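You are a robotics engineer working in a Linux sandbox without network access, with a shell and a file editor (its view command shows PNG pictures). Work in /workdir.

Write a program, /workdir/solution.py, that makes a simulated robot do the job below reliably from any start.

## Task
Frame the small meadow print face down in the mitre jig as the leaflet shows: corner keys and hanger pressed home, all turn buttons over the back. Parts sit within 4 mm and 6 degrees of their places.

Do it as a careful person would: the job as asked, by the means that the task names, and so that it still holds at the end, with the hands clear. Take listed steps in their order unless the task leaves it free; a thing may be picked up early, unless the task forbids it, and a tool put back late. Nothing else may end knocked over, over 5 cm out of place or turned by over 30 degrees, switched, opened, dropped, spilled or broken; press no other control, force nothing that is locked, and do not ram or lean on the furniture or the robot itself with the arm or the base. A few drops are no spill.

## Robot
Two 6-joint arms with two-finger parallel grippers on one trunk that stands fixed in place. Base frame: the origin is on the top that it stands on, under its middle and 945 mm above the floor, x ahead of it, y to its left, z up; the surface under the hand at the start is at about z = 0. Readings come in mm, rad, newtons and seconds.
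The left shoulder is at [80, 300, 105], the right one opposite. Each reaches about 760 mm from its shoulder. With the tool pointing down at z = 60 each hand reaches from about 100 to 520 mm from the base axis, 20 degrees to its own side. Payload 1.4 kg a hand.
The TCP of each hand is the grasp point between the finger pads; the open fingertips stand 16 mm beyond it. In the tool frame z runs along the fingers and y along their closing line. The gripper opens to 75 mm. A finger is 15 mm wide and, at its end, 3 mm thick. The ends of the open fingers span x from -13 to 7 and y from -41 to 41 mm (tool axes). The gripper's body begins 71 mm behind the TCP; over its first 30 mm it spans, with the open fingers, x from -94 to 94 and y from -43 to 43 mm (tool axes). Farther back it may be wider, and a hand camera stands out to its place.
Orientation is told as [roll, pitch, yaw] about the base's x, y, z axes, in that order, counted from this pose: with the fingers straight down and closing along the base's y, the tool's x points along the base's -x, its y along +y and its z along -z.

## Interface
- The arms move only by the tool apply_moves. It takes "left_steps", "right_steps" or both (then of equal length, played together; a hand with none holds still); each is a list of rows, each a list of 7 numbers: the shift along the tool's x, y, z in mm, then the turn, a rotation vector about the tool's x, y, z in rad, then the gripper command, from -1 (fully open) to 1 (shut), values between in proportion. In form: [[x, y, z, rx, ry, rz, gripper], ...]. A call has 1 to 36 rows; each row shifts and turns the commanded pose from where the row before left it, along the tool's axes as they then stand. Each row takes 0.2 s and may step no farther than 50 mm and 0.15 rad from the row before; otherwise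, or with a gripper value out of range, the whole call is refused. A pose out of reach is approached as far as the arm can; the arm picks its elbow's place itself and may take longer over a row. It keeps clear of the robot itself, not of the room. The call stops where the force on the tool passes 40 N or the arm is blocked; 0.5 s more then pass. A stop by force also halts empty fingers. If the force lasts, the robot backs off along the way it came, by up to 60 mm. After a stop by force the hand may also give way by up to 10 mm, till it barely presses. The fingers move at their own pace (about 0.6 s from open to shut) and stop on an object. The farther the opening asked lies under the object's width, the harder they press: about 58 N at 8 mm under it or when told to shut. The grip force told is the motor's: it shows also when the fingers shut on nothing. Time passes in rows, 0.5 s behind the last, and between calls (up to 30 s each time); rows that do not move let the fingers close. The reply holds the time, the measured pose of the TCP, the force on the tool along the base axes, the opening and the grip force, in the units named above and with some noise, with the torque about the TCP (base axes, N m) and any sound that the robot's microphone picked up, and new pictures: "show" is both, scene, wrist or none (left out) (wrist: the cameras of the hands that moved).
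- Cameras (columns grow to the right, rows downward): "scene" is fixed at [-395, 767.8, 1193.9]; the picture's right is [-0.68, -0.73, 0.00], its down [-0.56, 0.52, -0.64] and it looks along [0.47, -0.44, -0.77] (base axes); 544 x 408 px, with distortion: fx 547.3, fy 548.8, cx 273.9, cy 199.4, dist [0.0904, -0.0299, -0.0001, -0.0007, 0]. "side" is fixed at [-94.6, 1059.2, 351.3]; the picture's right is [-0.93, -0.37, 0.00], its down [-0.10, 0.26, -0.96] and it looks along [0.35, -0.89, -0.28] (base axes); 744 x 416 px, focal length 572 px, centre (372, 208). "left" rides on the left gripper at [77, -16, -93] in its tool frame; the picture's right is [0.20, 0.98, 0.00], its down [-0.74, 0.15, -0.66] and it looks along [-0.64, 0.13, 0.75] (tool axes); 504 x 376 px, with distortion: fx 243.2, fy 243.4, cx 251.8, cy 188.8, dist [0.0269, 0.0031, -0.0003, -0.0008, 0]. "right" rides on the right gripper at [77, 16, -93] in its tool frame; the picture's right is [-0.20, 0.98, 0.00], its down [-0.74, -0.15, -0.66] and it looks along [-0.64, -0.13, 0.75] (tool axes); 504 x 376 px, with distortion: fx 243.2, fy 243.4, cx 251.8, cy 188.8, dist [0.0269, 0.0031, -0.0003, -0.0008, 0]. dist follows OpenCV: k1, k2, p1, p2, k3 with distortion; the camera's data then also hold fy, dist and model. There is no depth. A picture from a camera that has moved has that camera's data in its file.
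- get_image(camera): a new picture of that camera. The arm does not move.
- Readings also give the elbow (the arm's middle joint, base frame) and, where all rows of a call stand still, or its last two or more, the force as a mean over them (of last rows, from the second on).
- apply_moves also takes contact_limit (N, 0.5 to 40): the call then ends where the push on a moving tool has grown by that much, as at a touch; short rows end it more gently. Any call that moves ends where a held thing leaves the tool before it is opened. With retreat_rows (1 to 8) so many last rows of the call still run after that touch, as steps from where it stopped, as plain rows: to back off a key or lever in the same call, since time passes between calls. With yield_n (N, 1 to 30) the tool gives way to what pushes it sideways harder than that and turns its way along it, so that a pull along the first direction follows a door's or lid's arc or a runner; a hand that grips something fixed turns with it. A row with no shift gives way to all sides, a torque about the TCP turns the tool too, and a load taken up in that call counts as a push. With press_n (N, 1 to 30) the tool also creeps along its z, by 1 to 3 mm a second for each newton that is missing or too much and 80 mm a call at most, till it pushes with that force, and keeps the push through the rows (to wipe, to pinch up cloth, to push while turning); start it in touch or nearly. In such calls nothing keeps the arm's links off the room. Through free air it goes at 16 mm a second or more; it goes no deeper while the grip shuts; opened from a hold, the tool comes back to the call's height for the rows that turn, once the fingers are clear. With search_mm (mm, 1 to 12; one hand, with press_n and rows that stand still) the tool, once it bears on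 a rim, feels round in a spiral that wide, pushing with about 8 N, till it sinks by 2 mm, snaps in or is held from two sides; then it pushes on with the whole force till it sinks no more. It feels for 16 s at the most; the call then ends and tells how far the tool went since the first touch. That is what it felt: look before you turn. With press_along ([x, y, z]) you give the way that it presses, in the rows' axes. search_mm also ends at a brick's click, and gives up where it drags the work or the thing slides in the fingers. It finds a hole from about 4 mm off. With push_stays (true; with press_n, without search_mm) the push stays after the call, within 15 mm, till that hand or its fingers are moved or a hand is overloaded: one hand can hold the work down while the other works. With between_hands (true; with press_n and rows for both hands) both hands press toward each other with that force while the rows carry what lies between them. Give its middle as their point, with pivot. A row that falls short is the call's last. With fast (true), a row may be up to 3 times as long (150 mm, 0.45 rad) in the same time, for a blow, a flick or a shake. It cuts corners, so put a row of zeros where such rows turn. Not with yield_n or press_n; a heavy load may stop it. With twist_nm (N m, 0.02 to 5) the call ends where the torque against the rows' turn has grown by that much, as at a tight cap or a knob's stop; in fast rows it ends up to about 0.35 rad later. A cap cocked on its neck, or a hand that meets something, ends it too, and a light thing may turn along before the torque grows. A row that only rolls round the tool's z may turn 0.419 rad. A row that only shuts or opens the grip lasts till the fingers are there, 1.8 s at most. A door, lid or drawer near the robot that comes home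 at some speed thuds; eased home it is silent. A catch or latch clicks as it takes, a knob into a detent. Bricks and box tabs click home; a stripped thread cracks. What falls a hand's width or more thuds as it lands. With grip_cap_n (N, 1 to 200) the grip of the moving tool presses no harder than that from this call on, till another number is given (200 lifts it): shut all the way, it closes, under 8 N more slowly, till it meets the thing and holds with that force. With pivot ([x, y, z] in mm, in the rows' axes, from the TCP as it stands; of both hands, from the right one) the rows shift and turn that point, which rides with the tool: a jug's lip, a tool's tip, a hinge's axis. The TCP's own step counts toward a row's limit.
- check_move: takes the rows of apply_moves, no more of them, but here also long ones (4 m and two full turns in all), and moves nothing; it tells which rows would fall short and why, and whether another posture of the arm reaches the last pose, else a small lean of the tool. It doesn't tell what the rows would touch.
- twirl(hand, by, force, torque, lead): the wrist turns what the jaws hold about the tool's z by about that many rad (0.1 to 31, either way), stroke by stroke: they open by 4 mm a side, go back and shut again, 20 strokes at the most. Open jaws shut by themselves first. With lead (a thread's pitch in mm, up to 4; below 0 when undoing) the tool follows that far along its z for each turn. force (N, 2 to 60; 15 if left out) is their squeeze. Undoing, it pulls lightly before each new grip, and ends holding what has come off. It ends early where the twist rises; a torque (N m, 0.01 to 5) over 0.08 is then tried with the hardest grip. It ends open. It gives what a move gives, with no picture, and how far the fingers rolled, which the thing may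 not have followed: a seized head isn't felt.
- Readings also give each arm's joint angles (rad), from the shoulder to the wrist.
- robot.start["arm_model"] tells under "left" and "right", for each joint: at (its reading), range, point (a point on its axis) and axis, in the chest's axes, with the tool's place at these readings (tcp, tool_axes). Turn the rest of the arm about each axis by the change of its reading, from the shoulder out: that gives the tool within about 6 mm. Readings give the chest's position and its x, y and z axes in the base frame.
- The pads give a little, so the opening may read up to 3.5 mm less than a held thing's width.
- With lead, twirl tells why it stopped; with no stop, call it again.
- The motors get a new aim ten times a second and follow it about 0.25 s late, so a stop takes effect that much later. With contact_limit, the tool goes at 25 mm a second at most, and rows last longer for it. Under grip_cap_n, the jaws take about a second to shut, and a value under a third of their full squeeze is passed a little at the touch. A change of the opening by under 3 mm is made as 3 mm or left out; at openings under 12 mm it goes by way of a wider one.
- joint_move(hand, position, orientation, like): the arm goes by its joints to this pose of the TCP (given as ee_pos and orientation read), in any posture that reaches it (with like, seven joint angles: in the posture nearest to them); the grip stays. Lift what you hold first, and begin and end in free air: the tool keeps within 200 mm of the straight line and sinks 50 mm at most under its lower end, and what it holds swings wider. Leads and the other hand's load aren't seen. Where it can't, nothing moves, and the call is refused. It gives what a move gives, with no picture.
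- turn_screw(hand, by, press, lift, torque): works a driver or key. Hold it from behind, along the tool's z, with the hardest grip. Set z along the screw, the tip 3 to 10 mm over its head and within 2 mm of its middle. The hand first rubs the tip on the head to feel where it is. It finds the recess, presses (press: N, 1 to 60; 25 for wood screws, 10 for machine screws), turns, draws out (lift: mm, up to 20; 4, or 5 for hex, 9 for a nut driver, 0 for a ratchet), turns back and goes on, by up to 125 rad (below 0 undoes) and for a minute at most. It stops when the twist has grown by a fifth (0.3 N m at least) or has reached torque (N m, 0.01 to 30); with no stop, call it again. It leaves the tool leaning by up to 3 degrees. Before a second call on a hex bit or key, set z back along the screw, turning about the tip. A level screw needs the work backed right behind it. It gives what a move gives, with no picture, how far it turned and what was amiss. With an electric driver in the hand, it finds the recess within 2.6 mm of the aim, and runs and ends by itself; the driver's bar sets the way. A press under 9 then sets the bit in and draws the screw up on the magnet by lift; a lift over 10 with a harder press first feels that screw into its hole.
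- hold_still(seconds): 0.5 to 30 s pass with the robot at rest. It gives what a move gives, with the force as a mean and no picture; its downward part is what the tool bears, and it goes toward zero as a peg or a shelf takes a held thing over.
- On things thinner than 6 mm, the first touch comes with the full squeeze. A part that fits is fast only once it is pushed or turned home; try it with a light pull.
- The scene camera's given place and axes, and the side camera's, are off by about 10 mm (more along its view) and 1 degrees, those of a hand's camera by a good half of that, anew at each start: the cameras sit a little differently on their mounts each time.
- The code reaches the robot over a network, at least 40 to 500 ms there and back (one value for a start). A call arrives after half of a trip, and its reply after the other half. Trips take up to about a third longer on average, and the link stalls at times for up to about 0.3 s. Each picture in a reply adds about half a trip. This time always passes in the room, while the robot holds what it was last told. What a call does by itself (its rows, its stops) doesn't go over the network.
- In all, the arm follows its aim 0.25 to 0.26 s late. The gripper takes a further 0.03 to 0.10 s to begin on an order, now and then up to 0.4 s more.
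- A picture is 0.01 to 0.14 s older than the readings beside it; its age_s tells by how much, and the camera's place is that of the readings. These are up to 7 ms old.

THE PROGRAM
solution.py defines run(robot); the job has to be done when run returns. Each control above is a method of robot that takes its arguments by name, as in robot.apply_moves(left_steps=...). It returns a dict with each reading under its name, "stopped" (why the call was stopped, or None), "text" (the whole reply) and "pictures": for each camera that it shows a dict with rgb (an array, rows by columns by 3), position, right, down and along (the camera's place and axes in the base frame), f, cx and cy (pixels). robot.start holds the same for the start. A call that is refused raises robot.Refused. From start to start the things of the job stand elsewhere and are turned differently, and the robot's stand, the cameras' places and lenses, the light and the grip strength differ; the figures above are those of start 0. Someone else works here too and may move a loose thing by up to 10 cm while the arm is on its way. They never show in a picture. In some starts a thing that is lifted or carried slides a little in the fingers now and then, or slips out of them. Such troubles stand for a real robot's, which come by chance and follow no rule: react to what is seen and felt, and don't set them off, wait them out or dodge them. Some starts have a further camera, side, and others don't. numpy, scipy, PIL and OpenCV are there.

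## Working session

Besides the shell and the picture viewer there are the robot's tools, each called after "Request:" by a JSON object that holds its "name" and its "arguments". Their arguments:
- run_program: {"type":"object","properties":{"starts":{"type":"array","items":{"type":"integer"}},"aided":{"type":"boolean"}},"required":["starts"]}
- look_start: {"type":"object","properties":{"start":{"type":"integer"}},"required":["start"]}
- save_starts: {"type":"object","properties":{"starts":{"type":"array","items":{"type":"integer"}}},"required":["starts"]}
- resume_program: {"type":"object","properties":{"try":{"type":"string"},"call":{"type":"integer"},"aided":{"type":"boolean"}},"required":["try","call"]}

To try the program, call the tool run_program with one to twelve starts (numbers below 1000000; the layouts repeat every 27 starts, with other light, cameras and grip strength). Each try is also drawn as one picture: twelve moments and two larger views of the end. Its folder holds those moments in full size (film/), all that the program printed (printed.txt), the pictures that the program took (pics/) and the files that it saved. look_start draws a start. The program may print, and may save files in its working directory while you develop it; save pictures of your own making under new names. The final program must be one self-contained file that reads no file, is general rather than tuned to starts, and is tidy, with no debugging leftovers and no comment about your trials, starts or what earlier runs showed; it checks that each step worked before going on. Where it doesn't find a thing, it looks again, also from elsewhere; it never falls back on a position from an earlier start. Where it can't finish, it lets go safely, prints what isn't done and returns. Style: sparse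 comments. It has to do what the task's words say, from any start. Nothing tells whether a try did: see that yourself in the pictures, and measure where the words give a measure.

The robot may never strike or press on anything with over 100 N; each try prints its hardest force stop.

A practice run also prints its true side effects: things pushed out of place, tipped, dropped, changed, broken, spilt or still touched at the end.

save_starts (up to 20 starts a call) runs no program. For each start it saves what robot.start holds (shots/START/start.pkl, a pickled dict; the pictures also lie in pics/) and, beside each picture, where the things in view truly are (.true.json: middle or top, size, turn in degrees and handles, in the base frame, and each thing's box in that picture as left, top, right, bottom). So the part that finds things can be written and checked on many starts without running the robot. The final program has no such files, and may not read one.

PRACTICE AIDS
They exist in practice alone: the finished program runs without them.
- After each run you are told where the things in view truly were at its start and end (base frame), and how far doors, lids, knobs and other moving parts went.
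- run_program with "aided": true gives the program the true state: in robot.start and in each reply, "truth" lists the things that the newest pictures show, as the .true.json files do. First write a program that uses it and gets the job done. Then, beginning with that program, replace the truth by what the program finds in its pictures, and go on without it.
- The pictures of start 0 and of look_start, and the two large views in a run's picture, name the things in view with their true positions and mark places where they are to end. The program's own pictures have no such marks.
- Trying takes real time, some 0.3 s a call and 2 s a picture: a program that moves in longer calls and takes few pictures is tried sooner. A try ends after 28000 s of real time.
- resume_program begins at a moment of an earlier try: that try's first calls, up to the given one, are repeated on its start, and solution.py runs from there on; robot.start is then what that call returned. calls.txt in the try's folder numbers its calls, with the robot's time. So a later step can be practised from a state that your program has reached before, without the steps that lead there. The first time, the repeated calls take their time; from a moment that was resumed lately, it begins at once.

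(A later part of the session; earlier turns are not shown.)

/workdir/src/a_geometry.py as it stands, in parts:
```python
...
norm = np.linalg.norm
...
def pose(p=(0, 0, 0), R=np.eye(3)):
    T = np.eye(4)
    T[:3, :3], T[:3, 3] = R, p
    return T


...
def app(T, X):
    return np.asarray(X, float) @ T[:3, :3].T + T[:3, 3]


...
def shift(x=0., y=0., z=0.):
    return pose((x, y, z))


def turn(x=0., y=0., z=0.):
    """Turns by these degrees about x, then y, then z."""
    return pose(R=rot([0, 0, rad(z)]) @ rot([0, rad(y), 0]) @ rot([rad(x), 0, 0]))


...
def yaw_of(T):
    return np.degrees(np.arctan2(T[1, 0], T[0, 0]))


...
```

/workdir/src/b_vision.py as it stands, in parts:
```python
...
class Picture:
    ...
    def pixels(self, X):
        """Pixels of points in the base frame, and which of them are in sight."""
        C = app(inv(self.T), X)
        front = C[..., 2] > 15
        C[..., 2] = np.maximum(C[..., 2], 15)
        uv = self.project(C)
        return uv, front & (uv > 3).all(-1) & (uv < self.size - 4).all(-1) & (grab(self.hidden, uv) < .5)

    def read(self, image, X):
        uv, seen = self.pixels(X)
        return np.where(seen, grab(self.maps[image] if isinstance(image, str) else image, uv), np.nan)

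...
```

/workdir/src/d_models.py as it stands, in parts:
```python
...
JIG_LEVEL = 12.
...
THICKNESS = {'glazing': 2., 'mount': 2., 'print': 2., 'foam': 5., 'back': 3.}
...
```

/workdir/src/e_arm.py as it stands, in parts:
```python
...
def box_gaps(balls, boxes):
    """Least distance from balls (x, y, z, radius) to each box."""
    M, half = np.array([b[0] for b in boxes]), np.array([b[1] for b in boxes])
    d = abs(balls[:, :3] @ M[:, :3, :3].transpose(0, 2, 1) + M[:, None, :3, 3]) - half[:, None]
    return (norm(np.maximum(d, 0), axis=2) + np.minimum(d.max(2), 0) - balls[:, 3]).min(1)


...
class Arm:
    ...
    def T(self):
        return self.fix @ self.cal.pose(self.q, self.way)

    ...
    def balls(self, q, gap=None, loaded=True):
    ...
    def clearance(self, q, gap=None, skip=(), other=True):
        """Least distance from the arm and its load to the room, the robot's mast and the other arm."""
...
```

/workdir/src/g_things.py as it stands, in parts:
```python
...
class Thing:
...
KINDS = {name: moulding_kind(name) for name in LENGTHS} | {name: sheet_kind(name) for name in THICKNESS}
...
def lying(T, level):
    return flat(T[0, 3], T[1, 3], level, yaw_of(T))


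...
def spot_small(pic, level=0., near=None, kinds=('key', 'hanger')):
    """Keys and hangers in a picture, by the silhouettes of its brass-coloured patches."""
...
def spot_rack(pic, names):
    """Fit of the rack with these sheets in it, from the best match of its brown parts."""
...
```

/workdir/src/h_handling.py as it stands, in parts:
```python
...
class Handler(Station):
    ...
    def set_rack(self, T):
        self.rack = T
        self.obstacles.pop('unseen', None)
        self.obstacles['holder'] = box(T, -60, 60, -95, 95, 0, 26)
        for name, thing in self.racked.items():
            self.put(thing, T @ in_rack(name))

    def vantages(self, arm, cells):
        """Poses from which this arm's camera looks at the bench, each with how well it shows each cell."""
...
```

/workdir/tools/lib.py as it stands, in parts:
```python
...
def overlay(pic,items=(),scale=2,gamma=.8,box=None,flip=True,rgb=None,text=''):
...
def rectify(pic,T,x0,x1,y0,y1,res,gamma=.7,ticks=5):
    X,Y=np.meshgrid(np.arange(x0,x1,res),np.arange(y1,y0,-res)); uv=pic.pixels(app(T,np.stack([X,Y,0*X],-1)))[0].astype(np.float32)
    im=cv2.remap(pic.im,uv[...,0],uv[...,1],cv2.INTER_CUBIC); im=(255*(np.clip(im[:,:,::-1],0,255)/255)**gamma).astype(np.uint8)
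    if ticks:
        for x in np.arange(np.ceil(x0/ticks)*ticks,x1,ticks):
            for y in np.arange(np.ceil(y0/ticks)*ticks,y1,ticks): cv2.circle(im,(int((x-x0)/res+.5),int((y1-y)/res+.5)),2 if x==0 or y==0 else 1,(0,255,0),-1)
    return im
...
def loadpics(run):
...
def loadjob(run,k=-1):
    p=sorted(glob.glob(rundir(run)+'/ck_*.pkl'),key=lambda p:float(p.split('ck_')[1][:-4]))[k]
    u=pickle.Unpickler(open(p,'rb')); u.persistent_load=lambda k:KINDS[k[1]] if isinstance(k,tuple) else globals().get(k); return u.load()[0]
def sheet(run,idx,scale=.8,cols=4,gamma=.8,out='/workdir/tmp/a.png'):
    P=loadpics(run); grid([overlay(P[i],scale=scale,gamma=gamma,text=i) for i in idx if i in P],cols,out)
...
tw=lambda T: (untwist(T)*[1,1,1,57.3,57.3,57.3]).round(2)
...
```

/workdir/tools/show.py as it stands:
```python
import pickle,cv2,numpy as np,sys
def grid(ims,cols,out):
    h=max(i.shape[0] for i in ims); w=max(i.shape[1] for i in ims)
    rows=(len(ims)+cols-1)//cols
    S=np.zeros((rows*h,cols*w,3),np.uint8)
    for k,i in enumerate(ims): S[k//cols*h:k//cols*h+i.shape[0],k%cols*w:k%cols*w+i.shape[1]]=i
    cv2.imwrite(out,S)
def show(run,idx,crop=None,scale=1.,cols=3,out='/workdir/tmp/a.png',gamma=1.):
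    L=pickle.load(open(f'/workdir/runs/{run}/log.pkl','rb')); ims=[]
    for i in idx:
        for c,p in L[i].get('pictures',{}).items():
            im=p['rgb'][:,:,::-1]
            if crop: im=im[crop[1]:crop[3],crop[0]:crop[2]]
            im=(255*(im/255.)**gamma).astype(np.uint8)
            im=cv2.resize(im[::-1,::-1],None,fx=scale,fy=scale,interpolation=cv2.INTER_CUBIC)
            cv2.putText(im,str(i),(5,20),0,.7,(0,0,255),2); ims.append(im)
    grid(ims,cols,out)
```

```bash
cd /workdir && for s in 1 3 4; do echo "=========== $s"; cut -c1-190 runs/024_start$s/log.txt | grep -v -e anchor -e 'push ' -e settled -e '^ ' | awk '/leaving/{exit} {print}' | tail -n 75; done
```

```text
=========== 1
[150 p33] plan long [310.   457.14   0.  ] 3.04 left 0 [226.25 -84.96  12.  ] -90.11 True
[153 p34] refit 0.94 239 [-0.34  0.05 -0.23 -0.   -0.09 -0.44]
[158 p34] grip 23.1 [-0.43 -0.18  0.55  0.02 -0.1  -0.11]
[163 p35] hold 0.79 154 [-1.1  -0.1   0.53 -0.   -0.08 -0.13]
[165 p35] offset [ 0.42  0.06 -0.83 -0.02  0.2  -0.14] [ 2.9 -6.5 -0.2]
[166 p35] offset [ 0.69  0.11  0.95  0.01 -0.01 -0.11] [ 2.5 -5.7  0.5]
[168 p35] offset [ 0.59 -0.47 -0.93  0.01 -0.02 -0.08] [-3.   4.6 -2.1]
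[172 p35] offset [ 0.03  0.12 -1.26 -0.04  0.08  0.12] [-0.2  0.2 -1.1]
[173 p35] offset [ 2.23  1.29 -0.45  0.23 -0.54  0.03] [-0.2 -0.3  0.5]
[181 p37] refit 0.76 326 [ 0.32  0.2   0.16 -0.28  0.35  0.25]
[181 p37] plan short [499.   303.38   0.  ] 13.61 left 0 [300.32 -47.1   17.1 ] -105.11 False
[184 p38] refit 0.92 180 [-0.34  0.86  0.53 -0.13  0.18 -0.12]
[189 p38] grip 23.1 [ 0.16  0.18  0.83 -0.2   0.11 -0.08]
[195 p39] hold 0.74 111 [0.12 0.04 1.05 0.04 0.01 0.01]
[197 p39] offset [ 0.47 -0.5  -2.76  0.01 -0.05 -0.23] [ 0.6 -0.1 -1.5]
[198 p39] offset [ 1.36  1.08  1.65  0.3  -0.31 -0.12] [ 2.2 -4.5  3.1]
[200 p39] plan short [301.01 -48.69  17.1 ] 2.84 right 5 [300.44  14.4   12.  ] 179.89 True
[204 p40] refit 0.81 159 [-0.52 -0.44 -0.27  0.09 -0.36  0.02]
[211 p40] grip 23.1 [-0.08  0.35 -0.03 -0.05 -0.22 -0.06]
[215 p41] hold 0.63 88 [-1.26 -0.07  0.18 -0.1  -0.53 -0.07]
[216 p41] offset [-1.14  0.35  1.82 -0.14  0.06  0.05] [0.2 0.1 1.5]
[217 p41] offset [-0.    0.01  1.51 -0.14  0.06  0.05] [ 1.3 -0.4  0.7]
[222 p41] offset [-0.03 -0.12 -0.95 -0.13 -0.    0.12] [ 2.7  2.6 -0.5]
[223 p41] offset [ 0.03  0.15 -1.27  0.07  0.07 -0.03] [1.4 0.4 0.4]
[224 p41] offset [-0.07 -0.09  0.29 -0.26  0.31 -0.09] [-1.2 -1.5  1. ]
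[232 p43] refit 0.75 210 [ 0.11  0.3   0.31  0.58  0.41 -0.3 ]
[233 p43] CHECKPOINT lay_mouldings t 386.3
[245 p47] plan key [ 283.92 -313.04    0.  ] 4.94 right 6 [375.04  14.85  28.  ] 134.89 True
[248 p48] refit 1.0 39 [-0.06 -1.28 -0.09 -0.13 -0.02 -6.18]
[251 p49] refit 1.0 38 [-0.38 -1.15 -1.19 -0.16  0.07 -1.41]
[257 p49] grip 18.8 [ 0.1   0.13  0.84 -0.08  0.25  0.09]
[261 p50] hold 1.0 21 [-0.33  0.06 -0.16  0.    0.2  -0.01]
[261 p50] slot 0.85 45 [-0.49  0.6   0.    0.    0.    0.02]
[265 p50] offset [ 0.22 -0.04  0.93 -0.33  0.22  0.59] [-1.9 -1.6 -0.4]
[266 p50] offset [ 0.47 -0.94 -0.85 -0.31  0.15  0.17] [0.4 0.2 0.9]
[266 p50] offset [ 0.47 -0.94 -0.85 -0.31  0.15  0.17] [0.4 0.2 0.9]
[266 p50] offset [ 0.47 -0.94 -0.85 -0.31  0.15  0.17] [0.4 0.2 0.9]
[274 p50] ODD apply_moves {} {'heard': 'snap'}
[276 p50] plan key [ 216.81 -246.29    0.  ] 3.97 right 5 [ 374.65 -185.35   28.  ] 44.89 True
[279 p51] refit 0.95 35 [-0.07 -0.04 -0.14 -0.02  0.07  0.26]
[282 p52] refit 0.92 35 [-0.48 -0.4  -1.   -0.15  0.08  0.38]
[285 p52] grip 19.1 [ 0.6   0.51  1.21 -0.56  0.34  0.06]
[289 p53] hold 1.0 15 [-1.48  0.   -0.2   0.01  0.24  0.01]
[289 p53] slot 1.0 49 [-0.27 -0.5   0.03  0.    0.   -0.8 ]
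[301 p53] offset [ 0.11  0.2  -0.12 -0.01 -0.33  0.82] [-0.7 -1.2  0.4]
[302 p53] offset [ 0.66  0.1   4.17 -0.07 -0.41  0.27] [1.5 0.  6.6]
[303 p53] offset [ 0.69  0.24  3.99 -0.29 -0.84  0.24] [-0.2  0.   3.2]
[304 p53] offset [ 1.01  0.45  3.83 -0.26 -0.92  0.1 ] [-2.8 -1.4  4.6]
[309 p53] offset [ 1.75  1.42  3.65 -0.05 -1.45 -0.  ] [-4.1 -0.7  4.4]
[312 p54] hold 1.0 15 [-0.06  0.01 -0.22  0.02  0.15  0.02]
[312 p54] slot 1.0 53 [ 0.49  0.61 -0.    0.    0.   -0.96]
[318 p54] offset [ 0.24  0.12  0.06  0.02 -0.45  0.64] [3.2 1.2 0.6]
[319 p54] offset [ 0.72 -0.78  4.19 -0.11 -0.32  0.46] [ 0.9 -0.6  6.3]
[320 p54] offset [ 0.98 -0.64  3.99 -0.15 -0.49  0.37] [ 1.1 -0.2  4.1]
[321 p54] offset [ 1.58 -1.5  -2.78 -0.21 -0.31  0.03] [ 1.  -0.4  0.8]
[321 p54] offset [ 1.58 -1.5  -2.78 -0.21 -0.31  0.03] [ 1.  -0.4  0.8]
[328 p54] ODD apply_moves {} {'heard': 'snap'}
[330 p54] plan key [ 261.52 -472.02    0.  ] 3.2 right 0 [225.84  15.14  28.  ] 44.89 True
[335 p55] refit 1.0 36 [-2.06  0.25 -0.3   0.13 -0.07  0.29]
[338 p56] refit 0.92 35 [-0.34  0.71 -0.49  0.18 -0.07 -0.29]
[341 p56] grip 18.8 [ 0.44  0.19  0.36  0.01  0.02 -0.09]
[346 p57] hold 0.94 17 [-0.23  0.04 -0.31  0.    0.27 -0.  ]
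[346 p57] slot 1.0 49 [-0.44  0.35  0.02  0.    0.    0.56]
[348 p57] offset [ 0.25  0.02 -0.21  0.13 -0.01  0.35] [0.5 0.4 2.7]
[349 p57] offset [ 0.2   0.1   4.51  0.17 -0.13  0.18] [0.3 2.3 5.4]
[350 p57] offset [ 0.29 -0.35  3.98  0.25 -0.63  0.12] [-0.4  1.   2.6]
[351 p57] offset [ 0.56 -0.53  3.78  0.32 -1.04 -0.01] [-1.5 -3.7  1.2]
[357 p57] offset [ 1.47 -1.95  3.64 -0.03 -1.87 -0.02] [-2.8 -8.4  2.4]
[360 p58] hold 1.0 18 [-0.06  0.02 -0.31  0.01  0.19  0.01]
[360 p58] slot 0.84 46 [ 0.5  -0.81  0.    0.    0.    1.04]
[364 p58] offset [-0.06  0.3  -0.97 -0.04 -0.2  -0.55] [ 0.7  3.7 -1. ]
[365 p58] offset [ 0.85  0.41 -2.3  -0.05 -0.18 -0.16] [-0.9  1.1  3.1]
[365 p58] offset [ 0.85  0.41 -2.3  -0.05 -0.18 -0.16] [-0.9  1.1  3.1]
[365 p58] offset [ 0.85  0.41 -2.3  -0.05 -0.18 -0.16] [-0.9  1.1  3.1]
[375 p58] ODD apply_moves {} {'heard': 'snap'}
=========== 3
[69 p19] CHECKPOINT calibrate t 128.6
=========== 4
[71 p20] CHECKPOINT calibrate t 123.5
[83 p24] plan short [359.94 296.86   0.  ] 15.74 left 0 [300.24 -47.06  17.1 ] 44.86 False
[86 p25] refit 0.95 195 [ 0.63  0.1   0.07 -0.05  0.19 -0.08]
[89 p25] grip 23.2 [ 0.17 -0.41  0.87  0.05  0.23  0.08]
[93 p26] hold 0.89 122 [-0.44  0.11  1.32  0.05 -0.29 -0.07]
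[94 p26] offset [ 0.58 -0.58  1.12  0.23  0.    0.12] [ 0.1 -0.5  0.8]
[95 p26] offset [0.51 0.09 2.42 0.13 0.08 0.06] [ 1.1 -1.4 -0.5]
[97 p26] plan short [300.54 -46.64  17.1 ] 6.18 right 0 [ 299.91 -184.56   12.  ] -0.14 True
[101 p27] refit 0.98 256 [ 0.27  0.71 -0.6  -0.08  0.14 -0.22]
[107 p27] grip 23.2 [ 0.68  0.02  0.93  0.01 -0.06  0.33]
[111 p28] hold 0.81 154 [-1.28 -0.02  0.13  0.02 -0.15  0.16]
[112 p28] offset [-0.14  0.71  0.7   0.12 -0.05  0.4 ] [1.6 1.8 0. ]
[113 p28] offset [-0.51 -0.46 -1.59 -0.42  0.56 -0.16] [ 0.1 -1.1  2.1]
[114 p28] offset [ 0.35  0.42 -0.4  -0.01 -0.1  -0.18] [ 2.8  0.5 -0.9]
[116 p28] offset [-0.47 -0.05 -1.97  0.05  0.26  0.1 ] [-0.2  0.2  1.3]
[117 p28] offset [ 0.32  0.06 -0.66  0.3  -0.32  0.06] [2.4 0.1 3. ]
[125 p30] refit 0.84 318 [-0.63 -0.61 -0.24 -0.59  0.14 -0.  ]
[125 p30] plan long [284.26 107.51   0.  ] 6.31 left 16 [374.15 -85.24  12.  ] 89.86 True
[128 p31] refit 0.96 249 [-0.55  0.06 -0.25 -0.11 -0.39  0.09]
[133 p31] grip 23.2 [ 0.06  0.6   1.19 -0.07  0.03 -0.05]
[139 p32] hold 0.74 136 [-1.31  0.16 -0.51  0.02 -0.34  0.05]
[142 p32] offset [-0.   -0.88 -0.99 -0.14  0.1   0.05] [ 0.5 -2.   0.4]
[143 p32] offset [ 1.95  0.53 -2.96  0.31 -0.36  0.1 ] [-1.   1.5 -2.5]
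[145 p32] offset [ 0.4  -0.91 -0.63 -0.11 -0.1   0.12] [ 4.1 -4.4 -0.5]
[151 p32] offset [-0.6  -0.42 -0.69  0.27  0.14  0.12] [ 0.8 -0.9  0.1]
[152 p32] offset [-1.5  -1.95  3.64 -0.37  0.67  0.11] [ 2.  -4.   2.5]
[153 p32] offset [-1.61 -1.9   0.33 -0.15  0.49  0.13] [ 4.9 -5.9  3.8]
[161 p34] refit 0.85 312 [-1.23  0.05  0.61  0.35 -0.23  0.04]
[161 p34] plan long [323.98 398.7    0.  ] 3.06 left 0 [226.15 -84.89  12.  ] -90.14 True
[164 p35] refit 0.9 233 [ 0.1   0.31 -0.23  0.18  0.06  0.11]
[168 p35] grip 0.0 [ 0.23 -0.75  0.75  0.05  0.09  0.05]
[170 p35] TROUBLE the long was missed
[176 p37] plan long [237.1  387.61   0.  ] 3.02 left 0 [226.15 -84.89  12.  ] -90.14 True
[179 p38] refit 0.97 250 [ 2.18 -0.13 -0.15  0.2  -0.19 -0.17]
[183 p38] grip 23.2 [-0.48  0.21 -0.71 -0.03 -0.    0.35]
[187 p39] hold 0.92 183 [ 0.46 -0.01  0.07  0.06  0.2   0.3 ]
[189 p39] offset [ 0.    0.61  0.19  0.    0.27 -0.1 ] [ 3.2 -5.9  0.2]
[190 p39] offset [0.74 0.93 0.17 0.04 0.15 0.05] [ 0.9 -4.8  0.9]
[191 p39] offset [ 0.61  0.03 -0.68  0.09 -0.11  0.08] [ 0.8 -3.6  1. ]
[197 p39] offset [-0.89  0.24  0.41 -0.29  0.06  0.04] [ 0.9 -3.8 -0.9]
[198 p39] offset [ 1.52  1.55 -0.98  0.02 -0.55  0.08] [ 0.4 -2.4  0.8]
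[206 p41] refit 0.89 386 [0.19 0.25 0.14 0.09 0.24 0.16]
[206 p41] plan short [333.87 209.09   0.  ] 2.5 left 5 [300.38  14.44  12.  ] 179.86 True
[209 p42] refit 0.98 203 [ 0.65 -0.36 -0.36 -0.16 -0.23 -0.01]
[212 p42] grip 23.2 [ 0.17 -0.07  0.21 -0.06  0.06 -0.08]
[216 p43] hold 0.66 103 [-1.34  0.29  1.15  0.07 -0.23  0.19]
[217 p43] offset [ 0.08  1.01  0.37 -0.23 -0.23  0.08] [ 4.2 -4.8 -0.2]
[218 p43] offset [0.27 0.92 2.12 0.2  0.07 0.02] [ 3.8 -4.2  1.1]
[220 p43] offset [-0.32 -0.24 -0.57  0.04  0.31 -0.18] [-0.3  0.2 -2.3]
[226 p43] offset [-0.42  0.86 -2.05  0.14 -0.12 -0.47] [ 2.3 -3.4 -0.8]
[227 p43] offset [-0.4   0.62  0.33  0.45  0.24 -0.19] [0.3 0.4 0.4]
[235 p45] refit 0.9 278 [ 0.37  0.09  0.28  0.02  0.42 -0.24]
[236 p45] CHECKPOINT lay_mouldings t 409.1
```

```bash
cd /workdir && for s in 5 7; do echo "=========== $s"; cut -c1-190 runs/024_start$s/log.txt | grep -v -e anchor -e 'push ' -e settled | awk '/CHECKPOINT lay_m/{p=1} /line 19[0-9][0-9], in dev_run/{exit} p{print}' | grep -v '\^\^' | tail -n 85; done; tail -qn1 runs/024*/log.txt
```

```text
=========== 5
[282 p58] CHECKPOINT lay_mouldings t 518.9
[297 p63] plan key [ 172.37 -474.74    0.  ] 5.36 right 6 [374.63  15.63  28.  ] 134.8 True
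[300 p64] refit 1.0 37 [-0.18 -0.82 -0.03 -0.21 -0.06 -0.74]
[303 p65] refit 1.0 38 [ 0.21 -0.11 -0.11 -0.19  0.02 -0.42]
[311 p65] grip 18.9 [-0.53 -0.17 -1.26  0.3  -0.37  0.34]
[317 p66] hold 0.96 25 [ 0.62 -0.03 -0.64 -0.    0.21  0.  ]
[317 p66] slot 0.97 59 [-0.6   0.2   0.02  0.    0.   -0.45]
[332 p66] offset [ 0.04  0.35 -0.73  0.35 -0.12 -0.29] [3.2 3.  0. ]
[333 p66] offset [-0.02 -1.98  5.33 -0.72 -0.14 -0.33] [4.9 4.5 5.3]
[334 p66] offset [-0.24 -1.93  4.88 -1.01 -0.08 -0.33] [-1.   0.   3.9]
[335 p66] offset [-0.17 -1.81  5.01 -1.23 -0.08 -0.3 ] [-5.2 -5.7  0.8]
[335 p66] offset [-0.17 -1.81  5.01 -1.23 -0.08 -0.3 ] [-5.2 -5.7  0.8]
[338 p67] hold 0.96 25 [-0.19  0.   -0.35  0.    0.21 -0.  ]
[338 p67] slot 0.97 58 [ 0.28 -0.21  0.03  0.    0.   -0.59]
[349 p67] offset [ 0.37  0.01  0.01 -0.61 -0.16 -0.05] [4.9 3.4 0.6]
[350 p67] offset [-0.71  1.57 -3.86  0.3   0.11 -0.05] [-2.5 -1.9  0.1]
[350 p67] offset [-0.71  1.57 -3.86  0.3   0.11 -0.05] [-2.5 -1.9  0.1]
[350 p67] offset [-0.71  1.57 -3.86  0.3   0.11 -0.05] [-2.5 -1.9  0.1]
[361 p67] ODD apply_moves {} {'heard': 'snap'}
[363 p67] plan key [ 150.49 -534.9     0.  ] 4.47 right 5 [ 373.92 -184.57   28.  ] 44.8 True
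[366 p68] refit 1.0 47 [ 0.3   0.06  0.3  -0.1   0.01  1.59]
[369 p69] refit 1.0 39 [ 0.39 -0.54 -0.03 -0.22  0.03 -0.24]
[372 p69] grip 18.9 [-0.08  0.46  1.58 -0.15  0.09 -0.13]
[377 p70] hold 1.0 20 [-0.76  0.   -0.28  0.01  0.23  0.01]
[377 p70] slot 1.0 61 [-0.76 -0.21  0.03  0.    0.   -1.31]
[381 p70] offset [-0.16  0.3  -0.72  0.26  0.16 -0.55] [ 3.2  0.7 -0.9]
[382 p70] offset [ 0.41 -0.48 -0.23  0.02 -0.19 -0.41] [-0.6  0.2  1.6]
[382 p70] offset [ 0.41 -0.48 -0.23  0.02 -0.19 -0.41] [-0.6  0.2  1.6]
[382 p70] offset [ 0.41 -0.48 -0.23  0.02 -0.19 -0.41] [-0.6  0.2  1.6]
[389 p70] ODD apply_moves {} {'heard': 'snap'}
[391 p70] plan key [ 346.55 -275.2     0.  ] 5.0 right 5 [225.43  16.16  28.  ] 44.8 True
[394 p71] refit 1.0 45 [ 0.95  2.59 -0.02 -0.17  0.01  0.35]
[397 p72] refit 1.0 39 [ 0.11 -0.45 -0.68 -0.25 -0.   -0.58]
[400 p72] grip 18.9 [-0.6   0.07  0.4  -0.01  0.28  0.2 ]
[404 p73] hold 1.0 22 [-0.42 -0.08 -0.38 -0.01  0.26 -0.  ]
[404 p73] slot 1.0 61 [ 0.07  0.13  0.01  0.    0.   -0.01]
[414 p73] offset [ 0.03 -0.    0.54  0.44  0.05  0.84] [3.5 4.3 0.7]
[415 p73] offset [ 2.22 -0.18  4.84  0.38 -0.28  0.  ] [1.9 2.  7.8]
[416 p73] offset [ 2.59  0.07  4.8   0.5  -0.71 -0.23] [-0.1 -0.7  2.1]
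[417 p73] offset [ 3.5   0.05  4.97  0.53 -1.16 -0.26] [0.3 0.7 2.4]
[417 p73] offset [ 3.5   0.05  4.97  0.53 -1.16 -0.26] [0.3 0.7 2.4]
[420 p74] hold 1.0 22 [-0.11 -0.03 -0.25 -0.01  0.24 -0.01]
[420 p74] slot 1.0 61 [ 0.18  0.3  -0.    0.    0.   -0.94]
[435 p74] offset [ 0.18  0.11 -0.39 -0.01 -0.21  1.44] [ 0.9  1.3 -0.8]
[436 p74] offset [ 2.71  0.56  4.46  0.09 -0.6   0.77] [3.  0.8 8.1]
[437 p74] offset [ 3.12  0.26  4.33  0.22 -1.07  0.63] [-0.5 -0.9  2.9]
[438 p74] offset [ 3.19  1.17  4.32  0.61 -1.14  0.35] [-0.7 -1.8  2.7]
[444 p74] offset [ 3.69  1.35  4.23  1.13 -1.49  0.18] [-0.2 -3.1  3.8]
[447 p75] hold 1.0 22 [-0.12 -0.01 -0.14 -0.01  0.21 -0.01]
[447 p75] slot 1.0 61 [ 0.05  0.02  0.01  0.    0.   -0.29]
[459 p75] offset [ 0.13 -0.15  0.41  0.23 -0.28  0.4 ] [ 0.7  0.1 -1.1]
[460 p75] offset [ 2.3  -0.32  4.54  0.18 -0.71 -0.09] [0.9 1.1 7.1]
[461 p75] offset [ 1.91  0.41  4.71  0.39 -0.97  0.06] [-0.2 -0.9  3.8]
[462 p75] offset [ 2.79  0.34  4.37  0.38 -1.24  0.1 ] [-0.9 -3.3  2.5]
[468 p75] offset [ 3.54  0.62  3.89  0.97 -1.95  0.17] [-2.5 -5.8  2.3]
[471 p76] hold 1.0 22 [-0.03 -0.01 -0.03 -0.01  0.13 -0.01]
[471 p76] leaving
[471 p76] Traceback (most recent call last):
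  File "solution.py", line 1939, in body
    getattr(job, name)(); job.done.append(name); checkpoint(job, name)
  File "solution.py", line 1552, in set_keys
    self.bring('key', 4, self.jig @ corner @ shift(z=16), self.press_key)
  File "solution.py", line 1462, in bring
    elif fit_in(arm, T, pic):
  File "solution.py", line 1534, in press_key
    raise Failed('a key does not enter its slot')
<run_path>.Failed: a key does not enter its slot

[474 p76] Traceback (most recent call last):
=========== 7
[237 p42] CHECKPOINT lay_mouldings t 423.1
[253 p47] plan key [ 259.02 -115.81    0.  ] 3.53 left 0 [374.31 215.05  28.  ] -44.93 True
[256 p48] refit 0.97 35 [ 0.75  1.3  -0.22  0.09  0.06 -1.37]
[259 p49] refit 0.68 25 [-0.2   0.04 -0.5   0.09  0.08  0.29]
[266 p49] grip 18.8 [-0.21  0.77 -0.83 -0.37 -0.26 -0.41]
[270 p50] hold 1.0 20 [-0.17 -0.02 -0.14  0.01  0.17  0.01]
[270 p50] slot 0.88 43 [-0.36 -0.34 -0.    0.    0.    0.74]
[273 p50] offset [-0.08 -0.27 -0.56 -0.24  0.27 -0.17] [-1.4 -0.6  1.4]
[274 p50] offset [ 0.95  0.59 -4.06 -0.13  0.14 -0.02] [0.5 0.9 3.4]
[274 p50] offset [ 0.95  0.59 -4.06 -0.13  0.14 -0.02] [0.5 0.9 3.4]
[274 p50] offset [ 0.95  0.59 -4.06 -0.13  0.14 -0.02] [0.5 0.9 3.4]
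[280 p50] ODD apply_moves {} {'heard': 'snap'}
[282 p50] plan key [ 104.08 -151.9     0.  ] 4.4 right 5 [374.55  14.85  28.  ] 45.07 True
[285 p51] refit 1.0 31 [ 0.96  0.65  0.05 -0.14  0.   -0.36]
[288 p52] refit 1.0 35 [-0.09 -0.18 -0.28 -0.18  0.07 -0.47]
[295 p52] grip 18.8 [-0.38  1.04 -0.51 -1.09  0.5  -0.43]
[300 p53] hold 1.0 17 [ 0.37 -0.03 -0.43  0.    0.18  0.01]
[300 p53] slot 1.0 49 [-0.23 -0.64  0.    0.    0.   -0.4 ]
[315 p53] offset [ 0.52 -0.32 -1.98 -0.18  0.21  0.29] [-2.4 -1.2  0.1]
[316 p53] offset [1.11 0.29 0.22 0.02 0.05 0.19] [3.1 2.7 0.9]
[316 p53] offset [1.11 0.29 0.22 0.02 0.05 0.19] [3.1 2.7 0.9]
[316 p53] offset [1.11 0.29 0.22 0.02 0.05 0.19] [3.1 2.7 0.9]
[324 p53] ODD apply_moves {} {'heard': 'snap'}
[326 p53] plan key [ 336.91 -306.62    0.  ] 18.18 right 7 [299.76 169.86  17.1 ] 150.07 False
[330 p54] refit 0.94 33 [ 0.23 -0.68 -0.01 -0.1  -0.03 -0.13]
[333 p55] refit 1.0 37 [-0.07 -0.84 -0.55 -0.06  0.04  0.35]
[339 p55] grip 18.8 [ 0.36  0.01 -0.84  0.03  0.21 -0.26]
[343 p56] hold 0.81 17 [ 2.2   0.12 -4.26  0.03 27.4   0.01]
[343 p56] leaving
[343 p56] Traceback (most recent call last):
  File "solution.py", line 1939, in body
    getattr(job, name)(); job.done.append(name); checkpoint(job, name)
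  File "solution.py", line 1552, in set_keys
    self.bring('key', 4, self.jig @ corner @ shift(z=16), self.press_key)
  File "solution.py", line 1461, in bring
    self.set_down(arm, T)
  File "solution.py", line 1441, in set_down
    self.bear(arm, shift(z=7) @ goal, 1.5, height=3, angle=1.5, tries=3)
  File "solution.py", line 1415, in bear
    arm.move(T @ inv(arm.hold), 8)
  File "solution.py", line 765, in move
    raise Failed(f'the {self.name} arm cannot reach')
<run_path>.Failed: the right arm cannot reach

[347 p56] Traceback (most recent call last):
[378 p58] END real 674.22 cpu 48.5
[964 p117] END real 1878.3 cpu 74.02
[76 p21] END real 146.74 cpu 20.6
[305 p66] END real 582.66 cpu 52.29
[474 p76] END real 886.04 cpu 89.84
[347 p56] END real 606.39 cpu 43.35
```

```bash
cd /workdir && grep -l search_mm dev/*.py; grep -n search_mm dev/*.py | head; rm -f tmp/a.png; cat > tmp/t.py <<'E'
exec(open('/workdir/tools/lib.py').read())
sheet('024_start4',range(46,58),.7,4)
E
python tmp/t.py
```

```text
(no output)
```

View /workdir/tmp/a.png

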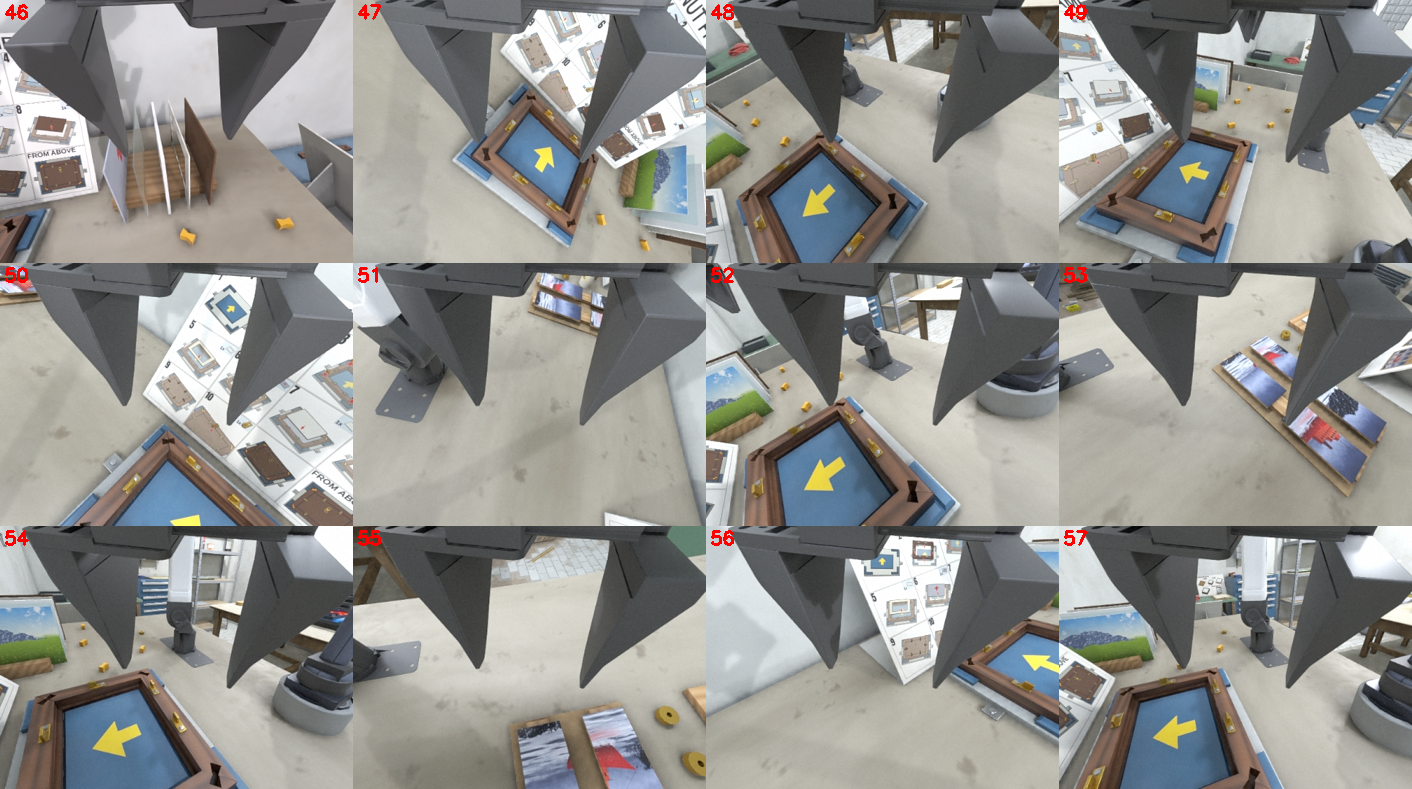

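```bash
cd /workdir && cat > tmp/t.py <<'E'
exec(open('/workdir/tools/lib.py').read())
job=loadjob('024_start4')
P=loadpics('024_start4')
print([ (i,P[i].side) for i in range(44,67)])
p=P[46]
fit=spot_rack(p,THICKNESS); print(fit.T[:3,3],yaw_of(fit.T),fit.share)
job.racked={name: Thing(KINDS[name], None) for name in THICKNESS}
job.set_rack(lying(fit.T,0))
cells = np.array([(x, y, 10.) for x in range(20, 620, 25) for y in range(-640, 760, 25)])
for arm in job.arms:
    v=job.vantages(arm,cells); print(arm.name,len(v),np.max([x[2].sum() for x in v]) if v else None, tw(arm.fix))
for i in (46,47,58,59,60,61,62,63,64,65,66):
    print(i,P[i].side,[(t.kind.name,t.T[:3,3],t.score) for t in spot_small(P[i])])
E
python tmp/t.py; sed -n '/CHECKPOINT lay_m/,$p' runs/024_start4/log.txt | cut -c1-160 | head -30
```

```text
[(44, 1), (45, 1), (46, -1), (47, 1), (48, 1), (49, 1), (50, 1), (51, 1), (52, 1), (53, 1), (54, 1), (55, 1), (56, 1), (57, 1), (58, 1), (59, 1), (60, 1), (61, 1), (62, 1), (63, 1), (64, 1), (65, 1), (66, 1)]
[ 442.29 -421.82    0.62] -0.12313408827488374 0.90625
left 105 201.19467477416572 [-0.02  0.58 -0.66  0.1  -0.03 -0.01]
right 0 None [-0.09 -0.84 -0.31 -0.03 -0.03  0.07]
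46 -1 [('key', array([ 311.98, -442.54,    0.  ]), 4.184090851916201), ('key', array([ 299.93, -593.34,    0.  ]), 4.703020306143701)]
47 1 [('key', array([ 235.73, -157.69,    0.  ]), 2.904737509655563)]
58 1 []
59 1 []
60 1 []
61 1 []
62 1 []
63 1 []
64 1 [('key', array([301.86,   0.47,   0.  ]), 2.8558303423197517)]
65 1 []
66 1 []
[236 p45] CHECKPOINT lay_mouldings t 409.1
[245 p48] anchor 0.85 252 [ 0.25  0.01  0.21 -0.03  0.01 -0.01]
[251 p50] anchor 0.74 142 [-0.57 -0.05 -0.35 -0.01  0.03 -0.04]
[257 p52] anchor 0.85 276 [ 0.39  0.26 -0.17  0.02 -0.   -0.07]
[264 p54] anchor 0.83 272 [-0.16 -0.35 -0.03  0.01 -0.02 -0.03]
[275 p57] anchor 0.8 230 [-0.73 -0.38 -0.03 -0.02 -0.01 -0.05]
[296 p64] anchor 0.99 250 [-1.51 -0.74  0.02 -0.02  0.02  0.07]
[303 p66] anchor 0.95 242 [-0.05 -0.14  0.09 -0.03  0.   -0.  ]
[303 p66] leaving
[303 p66] Traceback (most recent call last):
  File "solution.py", line 1939, in body
    getattr(job, name)(); job.done.append(name); checkpoint(job, name)
    ~~~~~~~~~~~~~~~~~~^^
  File "solution.py", line 1550, in set_keys
    self.search({'key': 4, 'hanger': 1}, self.jig[:3, 3] + [-40, -300, 0])
    ~~~~~~~~~~~^^^^^^^^^^^^^^^^^^^^^^^^^^^^^^^^^^^^^^^^^^^^^^^^^^^^^^^^^^^
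  File "solution.py", line 1282, in search
    raise Failed('not found: ' + ', '.join(name for name, n in wanted.items() if len(self.named(name)) < n))
<run_path>.Failed: not found: key, hanger

[305 p66] Traceback (most recent call last):
  File "solution.py", line 1928, in dev_run
    try: body(job)
         ~~~~^^^^^
  File "solution.py", line 1939, in body
    getattr(job, name)(); job.done.append(name); checkpoint(job, name)
    ~~~~~~~~~~~~~~~~~~^^
  File "solution.py", line 1550, in set_keys
    self.search({'key': 4, 'hanger': 1}, self.jig[:3, 3] + [-40, -300, 0])
    ~~~~~~~~~~~^^^^^^^^^^^^^^^^^^^^^^^^^^^^^^^^^^^^^^^^^^^^^^^^^^^^^^^^^^^
```

```bash
cd /workdir && cat > tmp/t.py <<'E'
exec(open('/workdir/tools/lib.py').read())
job=loadjob('024_start4')
arm=job.right
print(arm.q, arm.clearance(arm.q))
B=arm.balls(arm.q)
for k,b in job.obstacles.items(): print(k if isinstance(k,str) else (k.kind.name,k.T[:3,3],k.placed), box_gaps(B,[b]))
print([(t.kind.name,t.T[:3,3],t.placed,t.score) for t in job.things])
E
python tmp/t.py
```

```text
[-0.31 -0.56  1.85  1.35  0.   -0.  ] 24.829434051377362
bench [54.83]
wall [350.87]
leaflet [254.7]
unseen [59.29]
jig [107.72]
plate [168.04]
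side block 1 1 [370.92]
end block 1 1 [377.21]
side block 1 -1 [244.97]
end block 1 -1 [222.06]
side block -1 1 [270.61]
end block -1 1 [312.5]
side block -1 -1 [108.22]
end block -1 -1 [108.22]
low [24.83]
('short', array([ 299.28, -185.17,   11.76]), True) [120.74]
('short', array([300.01,  14.35,  12.28]), True) [286.21]
('long', array([374.09, -86.47,  12.61]), True) [225.53]
('long', array([226.4 , -85.08,  12.14]), True) [121.71]
[('short', array([ 299.28, -185.17,   11.76]), True, 12.408584355888484), ('short', array([300.01,  14.35,  12.28]), True, 10.446841708301093), ('long', array([374.09, -86.47,  12.61]), True, 14.426562487504915), ('long', array([226.4 , -85.08,  12.14]), True, 14.379533680880224)]
```

```bash
cd /workdir && for f in runs/0[12]*/log.txt; do echo $f $(grep -m1 -o '^\[[0-9]*' $f) $(grep END $f | cut -c1-80); done; grep -h -e TROUBLE -e 'left the tool' runs/*/log.txt | cut -c1-200; grep -H ' hold ' runs/*/log.txt | awk '{gsub(/[\[\]]/," "); if ($7>3||$7<-3||$9>3||$9<-3||$11>3||$11<-3) print}' | cut -c1-160; cat runs/024_start7/printed.txt
```

```text
runs/010_start1/log.txt [69 [165 p52] END real 325.41 cpu 103.83
runs/010_start10/log.txt [68 [158 p49] END real 310.97 cpu 103.7
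runs/010_start19/log.txt [69 [170 p52] END real 321.98 cpu 95.62
runs/010_start7/log.txt [68 [277 p43] END real 324.61 cpu 30.08
runs/011_start1/log.txt [69 [208 p39] END real 329.91 cpu 44.21
runs/011_start10/log.txt [67 [506 p127] END real 1023.21 cpu 287.92
runs/011_start19/log.txt [69 [151 p47] END real 350.29 cpu 99.02
runs/012_start1/log.txt [69 [262 p45] END real 356.03 cpu 40.63
runs/012_start10/log.txt [68 [333 p51] END real 431.21 cpu 40.42
runs/012_start19/log.txt [69 [135 p40] END real 266.11 cpu 59.29
runs/013_start1/log.txt [69 [255 p48] END real 402.47 cpu 48.47
runs/013_start10/log.txt [67 [240 p45] END real 381.46 cpu 38.12
runs/013_start19/log.txt [65 [251 p51] END real 439.94 cpu 67.2
runs/014_start10/log.txt
runs/015_start10/log.txt [240 [449 p25] END real 255.41 cpu 11.99
runs/016_start10/log.txt [240 [394 p13] END real 169.98 cpu 6.2
runs/017_start10/log.txt [240 [396 p15] END real 134.57 cpu 5.17
runs/018_start10/log.txt [396 [440 p6] END real 66.78 cpu 8.41
runs/019_start10/log.txt [396 [409 p1] END real 17.93 cpu 2.34
runs/020_start10/log.txt [396 [532 p20] END real 259.99 cpu 7.55
runs/021_start10/log.txt [396 [629 p29] END real 515.09 cpu 17.4
runs/022_start10/log.txt [615 [805 p30] END real 269.44 cpu 17.5
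runs/023_start10/log.txt [717 [789 p12] END real 83.31 cpu 8.26
runs/024_start1/log.txt [70 [378 p58] END real 674.22 cpu 48.5
runs/024_start2/log.txt [70 [964 p117] END real 1878.3 cpu 74.02
runs/024_start3/log.txt [69 [76 p21] END real 146.74 cpu 20.6
runs/024_start4/log.txt [71 [305 p66] END real 582.66 cpu 52.29
runs/024_start5/log.txt [70 [474 p76] END real 886.04 cpu 89.84
runs/024_start7/log.txt [69 [347 p56] END real 606.39 cpu 43.35
[205 p38] TROUBLE the long was missed
[281 p52] TROUBLE the long was missed
[311 p62] TROUBLE the long is gone
[362 p79] TROUBLE the long is gone
[392 p89] TROUBLE the long is gone
[422 p99] TROUBLE the long is gone
[452 p109] TROUBLE the long is gone
[464 p113] TROUBLE the long is gone
[476 p117] TROUBLE the long is gone
[506 p127] TROUBLE the long is gone
[254 p43] TROUBLE the long is not where it was put
[297 p45] TROUBLE the long was missed
[333 p51] TROUBLE the long was missed
[345 p12] TROUBLE the key is not where it was put
[720 p16] TROUBLE the hanger is gone
[730 p19] TROUBLE the hanger is gone
[737 p21] TROUBLE the hanger is gone
[745 p6] TROUBLE the hanger was missed
[959 p117] ODD apply_moves {} {'stopped': 'stopped in row 5 (right hand): the held thing left the tool; the commanded pose is now the measured one', 'stopped in row 5 (right hand)': 'the held thing le
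<run_path>.Short: the right arm was stopped: stopped in row 5 (right hand): the held thing left the tool; the commanded pose is now the measured one
<run_path>.Short: the right arm was stopped: stopped in row 5 (right hand): the held thing left the tool; the commanded pose is now the measured one
[170 p35] TROUBLE the long was missed
runs/010_start7/log.txt: 153 p30  hold 0.93 171   0.03 -0.2  -3.26 -0.52 -6.88 -0.68 
runs/010_start7/log.txt: 184 p33  hold 0.41 41   3.56  0.04 -5.55  0.19 -0.11  0.44 
runs/011_start1/log.txt: 108 p27  hold 0.79 124  -3.29  0.08  0.58  0.04 -0.47  0.12 
runs/011_start1/log.txt: 157 p33  hold 0.88 152  -3.57  0.04 -3.46 -0.02  1.06  0.3  
runs/016_start10/log.txt: 366 p10  hold 1.0 17  -3.37 -0.02 -0.24 -0.   -0.16  0.   
runs/022_start10/log.txt: 757 p26  hold 0.79 11   0.73 -0.03 -1.07  0.01 11.96  0.02 
runs/023_start10/log.txt: 762 p10  hold 0.79 41  -3.04  0.18 -0.13  0.01 -0.25 -0.95 
runs/024_start7/log.txt: 343 p56  hold 0.81 17   2.2   0.12 -4.26  0.03 27.4   0.01 
<run_path>.Failed: the right arm cannot reach
```

```bash
cd /workdir && rm -f tmp/a.png && cat > tmp/t.py <<'E'
exec(open('/workdir/tools/lib.py').read())
P=loadpics('024_start7'); Q=loadpics('024_start5'); R=loadpics('024_start1')
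b=[150,100,350,250]
grid([overlay(p,scale=3,gamma=.7,box=[140,90,370,260],text=t) for p,t in ((P[53],'7-53'),(P[56],'7-56'),(Q[73],'5-73'),(R[53],'1-53'))],2,'/workdir/tmp/a.png')
E
python tmp/t.py
```

```text
(no output)
```

View /workdir/tmp/a.png

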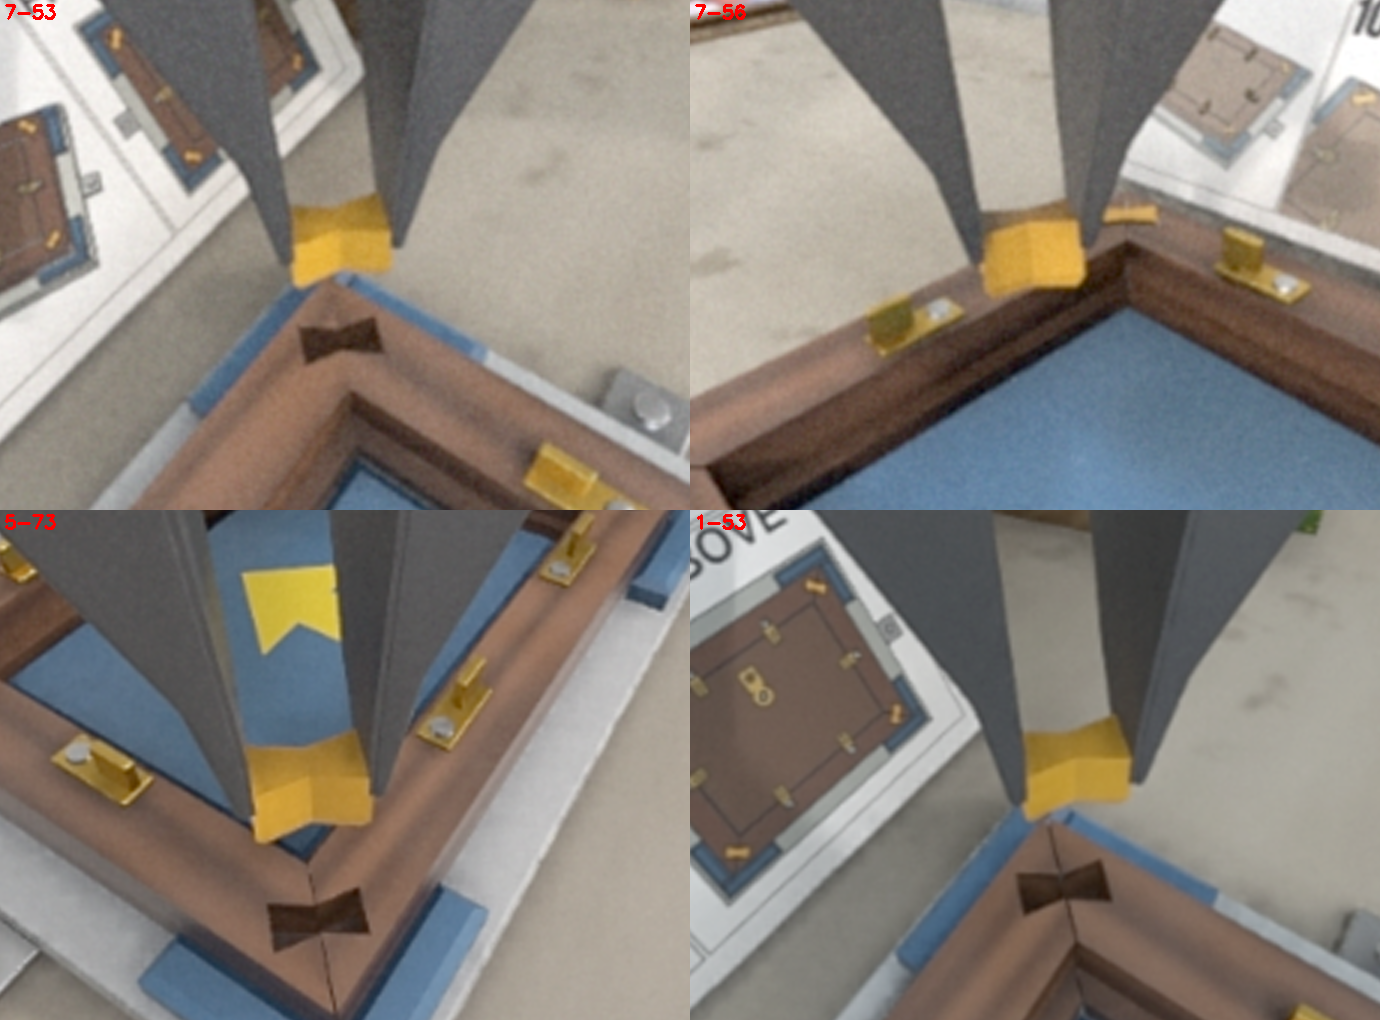

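```bash
cd /workdir && rm -f tmp/a.png && cat > tmp/t.py <<'E'
exec(open('/workdir/tools/lib.py').read())
best=[]
for run in ('024_start1','024_start2','024_start4','024_start7'):
    job=loadjob(run,0); P=loadpics(run)
    L=job.jig@shift(135,0,-JIG_LEVEL)@turn(y=27)
    pts=app(L,[(0,y,z) for y in np.linspace(-210,210,8) for z in np.linspace(10,300,6)])
    for i in P:
        p=P[i]; uv,seen=p.pixels(pts)
        best.append((seen.sum()/ (np.mean(norm(pts-p.T[:3,3],axis=1))/300)**1.5,run,i,L))
best.sort(key=lambda b:-b[0]); print([b[:3] for b in best[:6]])
ims=[]
for _,run,i,L in best[:2]:
    p=loadpics(run)[i]
    ims.append(rectify(p,L@pose(R=np.array([[0,0,-1.],[-1,0,0],[0,1,0]])),-240,240,-10,330,.6,1,0))
grid(ims,2,'/workdir/tmp/a.png')
E
python tmp/t.py; head -20 runs/024_start3/calls.txt
```

```text
[(np.float64(24.474153812032565), '024_start2', 24), (np.float64(21.244087332688807), '024_start7', 5), (np.float64(20.086910046078597), '024_start4', 10), (np.float64(18.770192556897754), '024_start1', 17), (np.float64(18.70428870872561), '024_start4', 7), (np.float64(18.377470783292612), '024_start1', 15)]
1 1.7 s apply_moves
2 3.5 s apply_moves
3 4.4 s joint_move
4 7.0 s apply_moves
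5 8.0 s joint_move
6 9.9 s apply_moves
7 13.7 s apply_moves
8 14.7 s apply_moves
9 14.9 s get_image
10 20.1 s apply_moves
11 21.0 s apply_moves
12 21.3 s get_image
13 25.1 s apply_moves
14 26.0 s apply_moves
15 26.3 s get_image
16 31.5 s apply_moves
17 32.4 s apply_moves
18 32.7 s get_image
19 35.1 s apply_moves
20 36.0 s apply_moves
```

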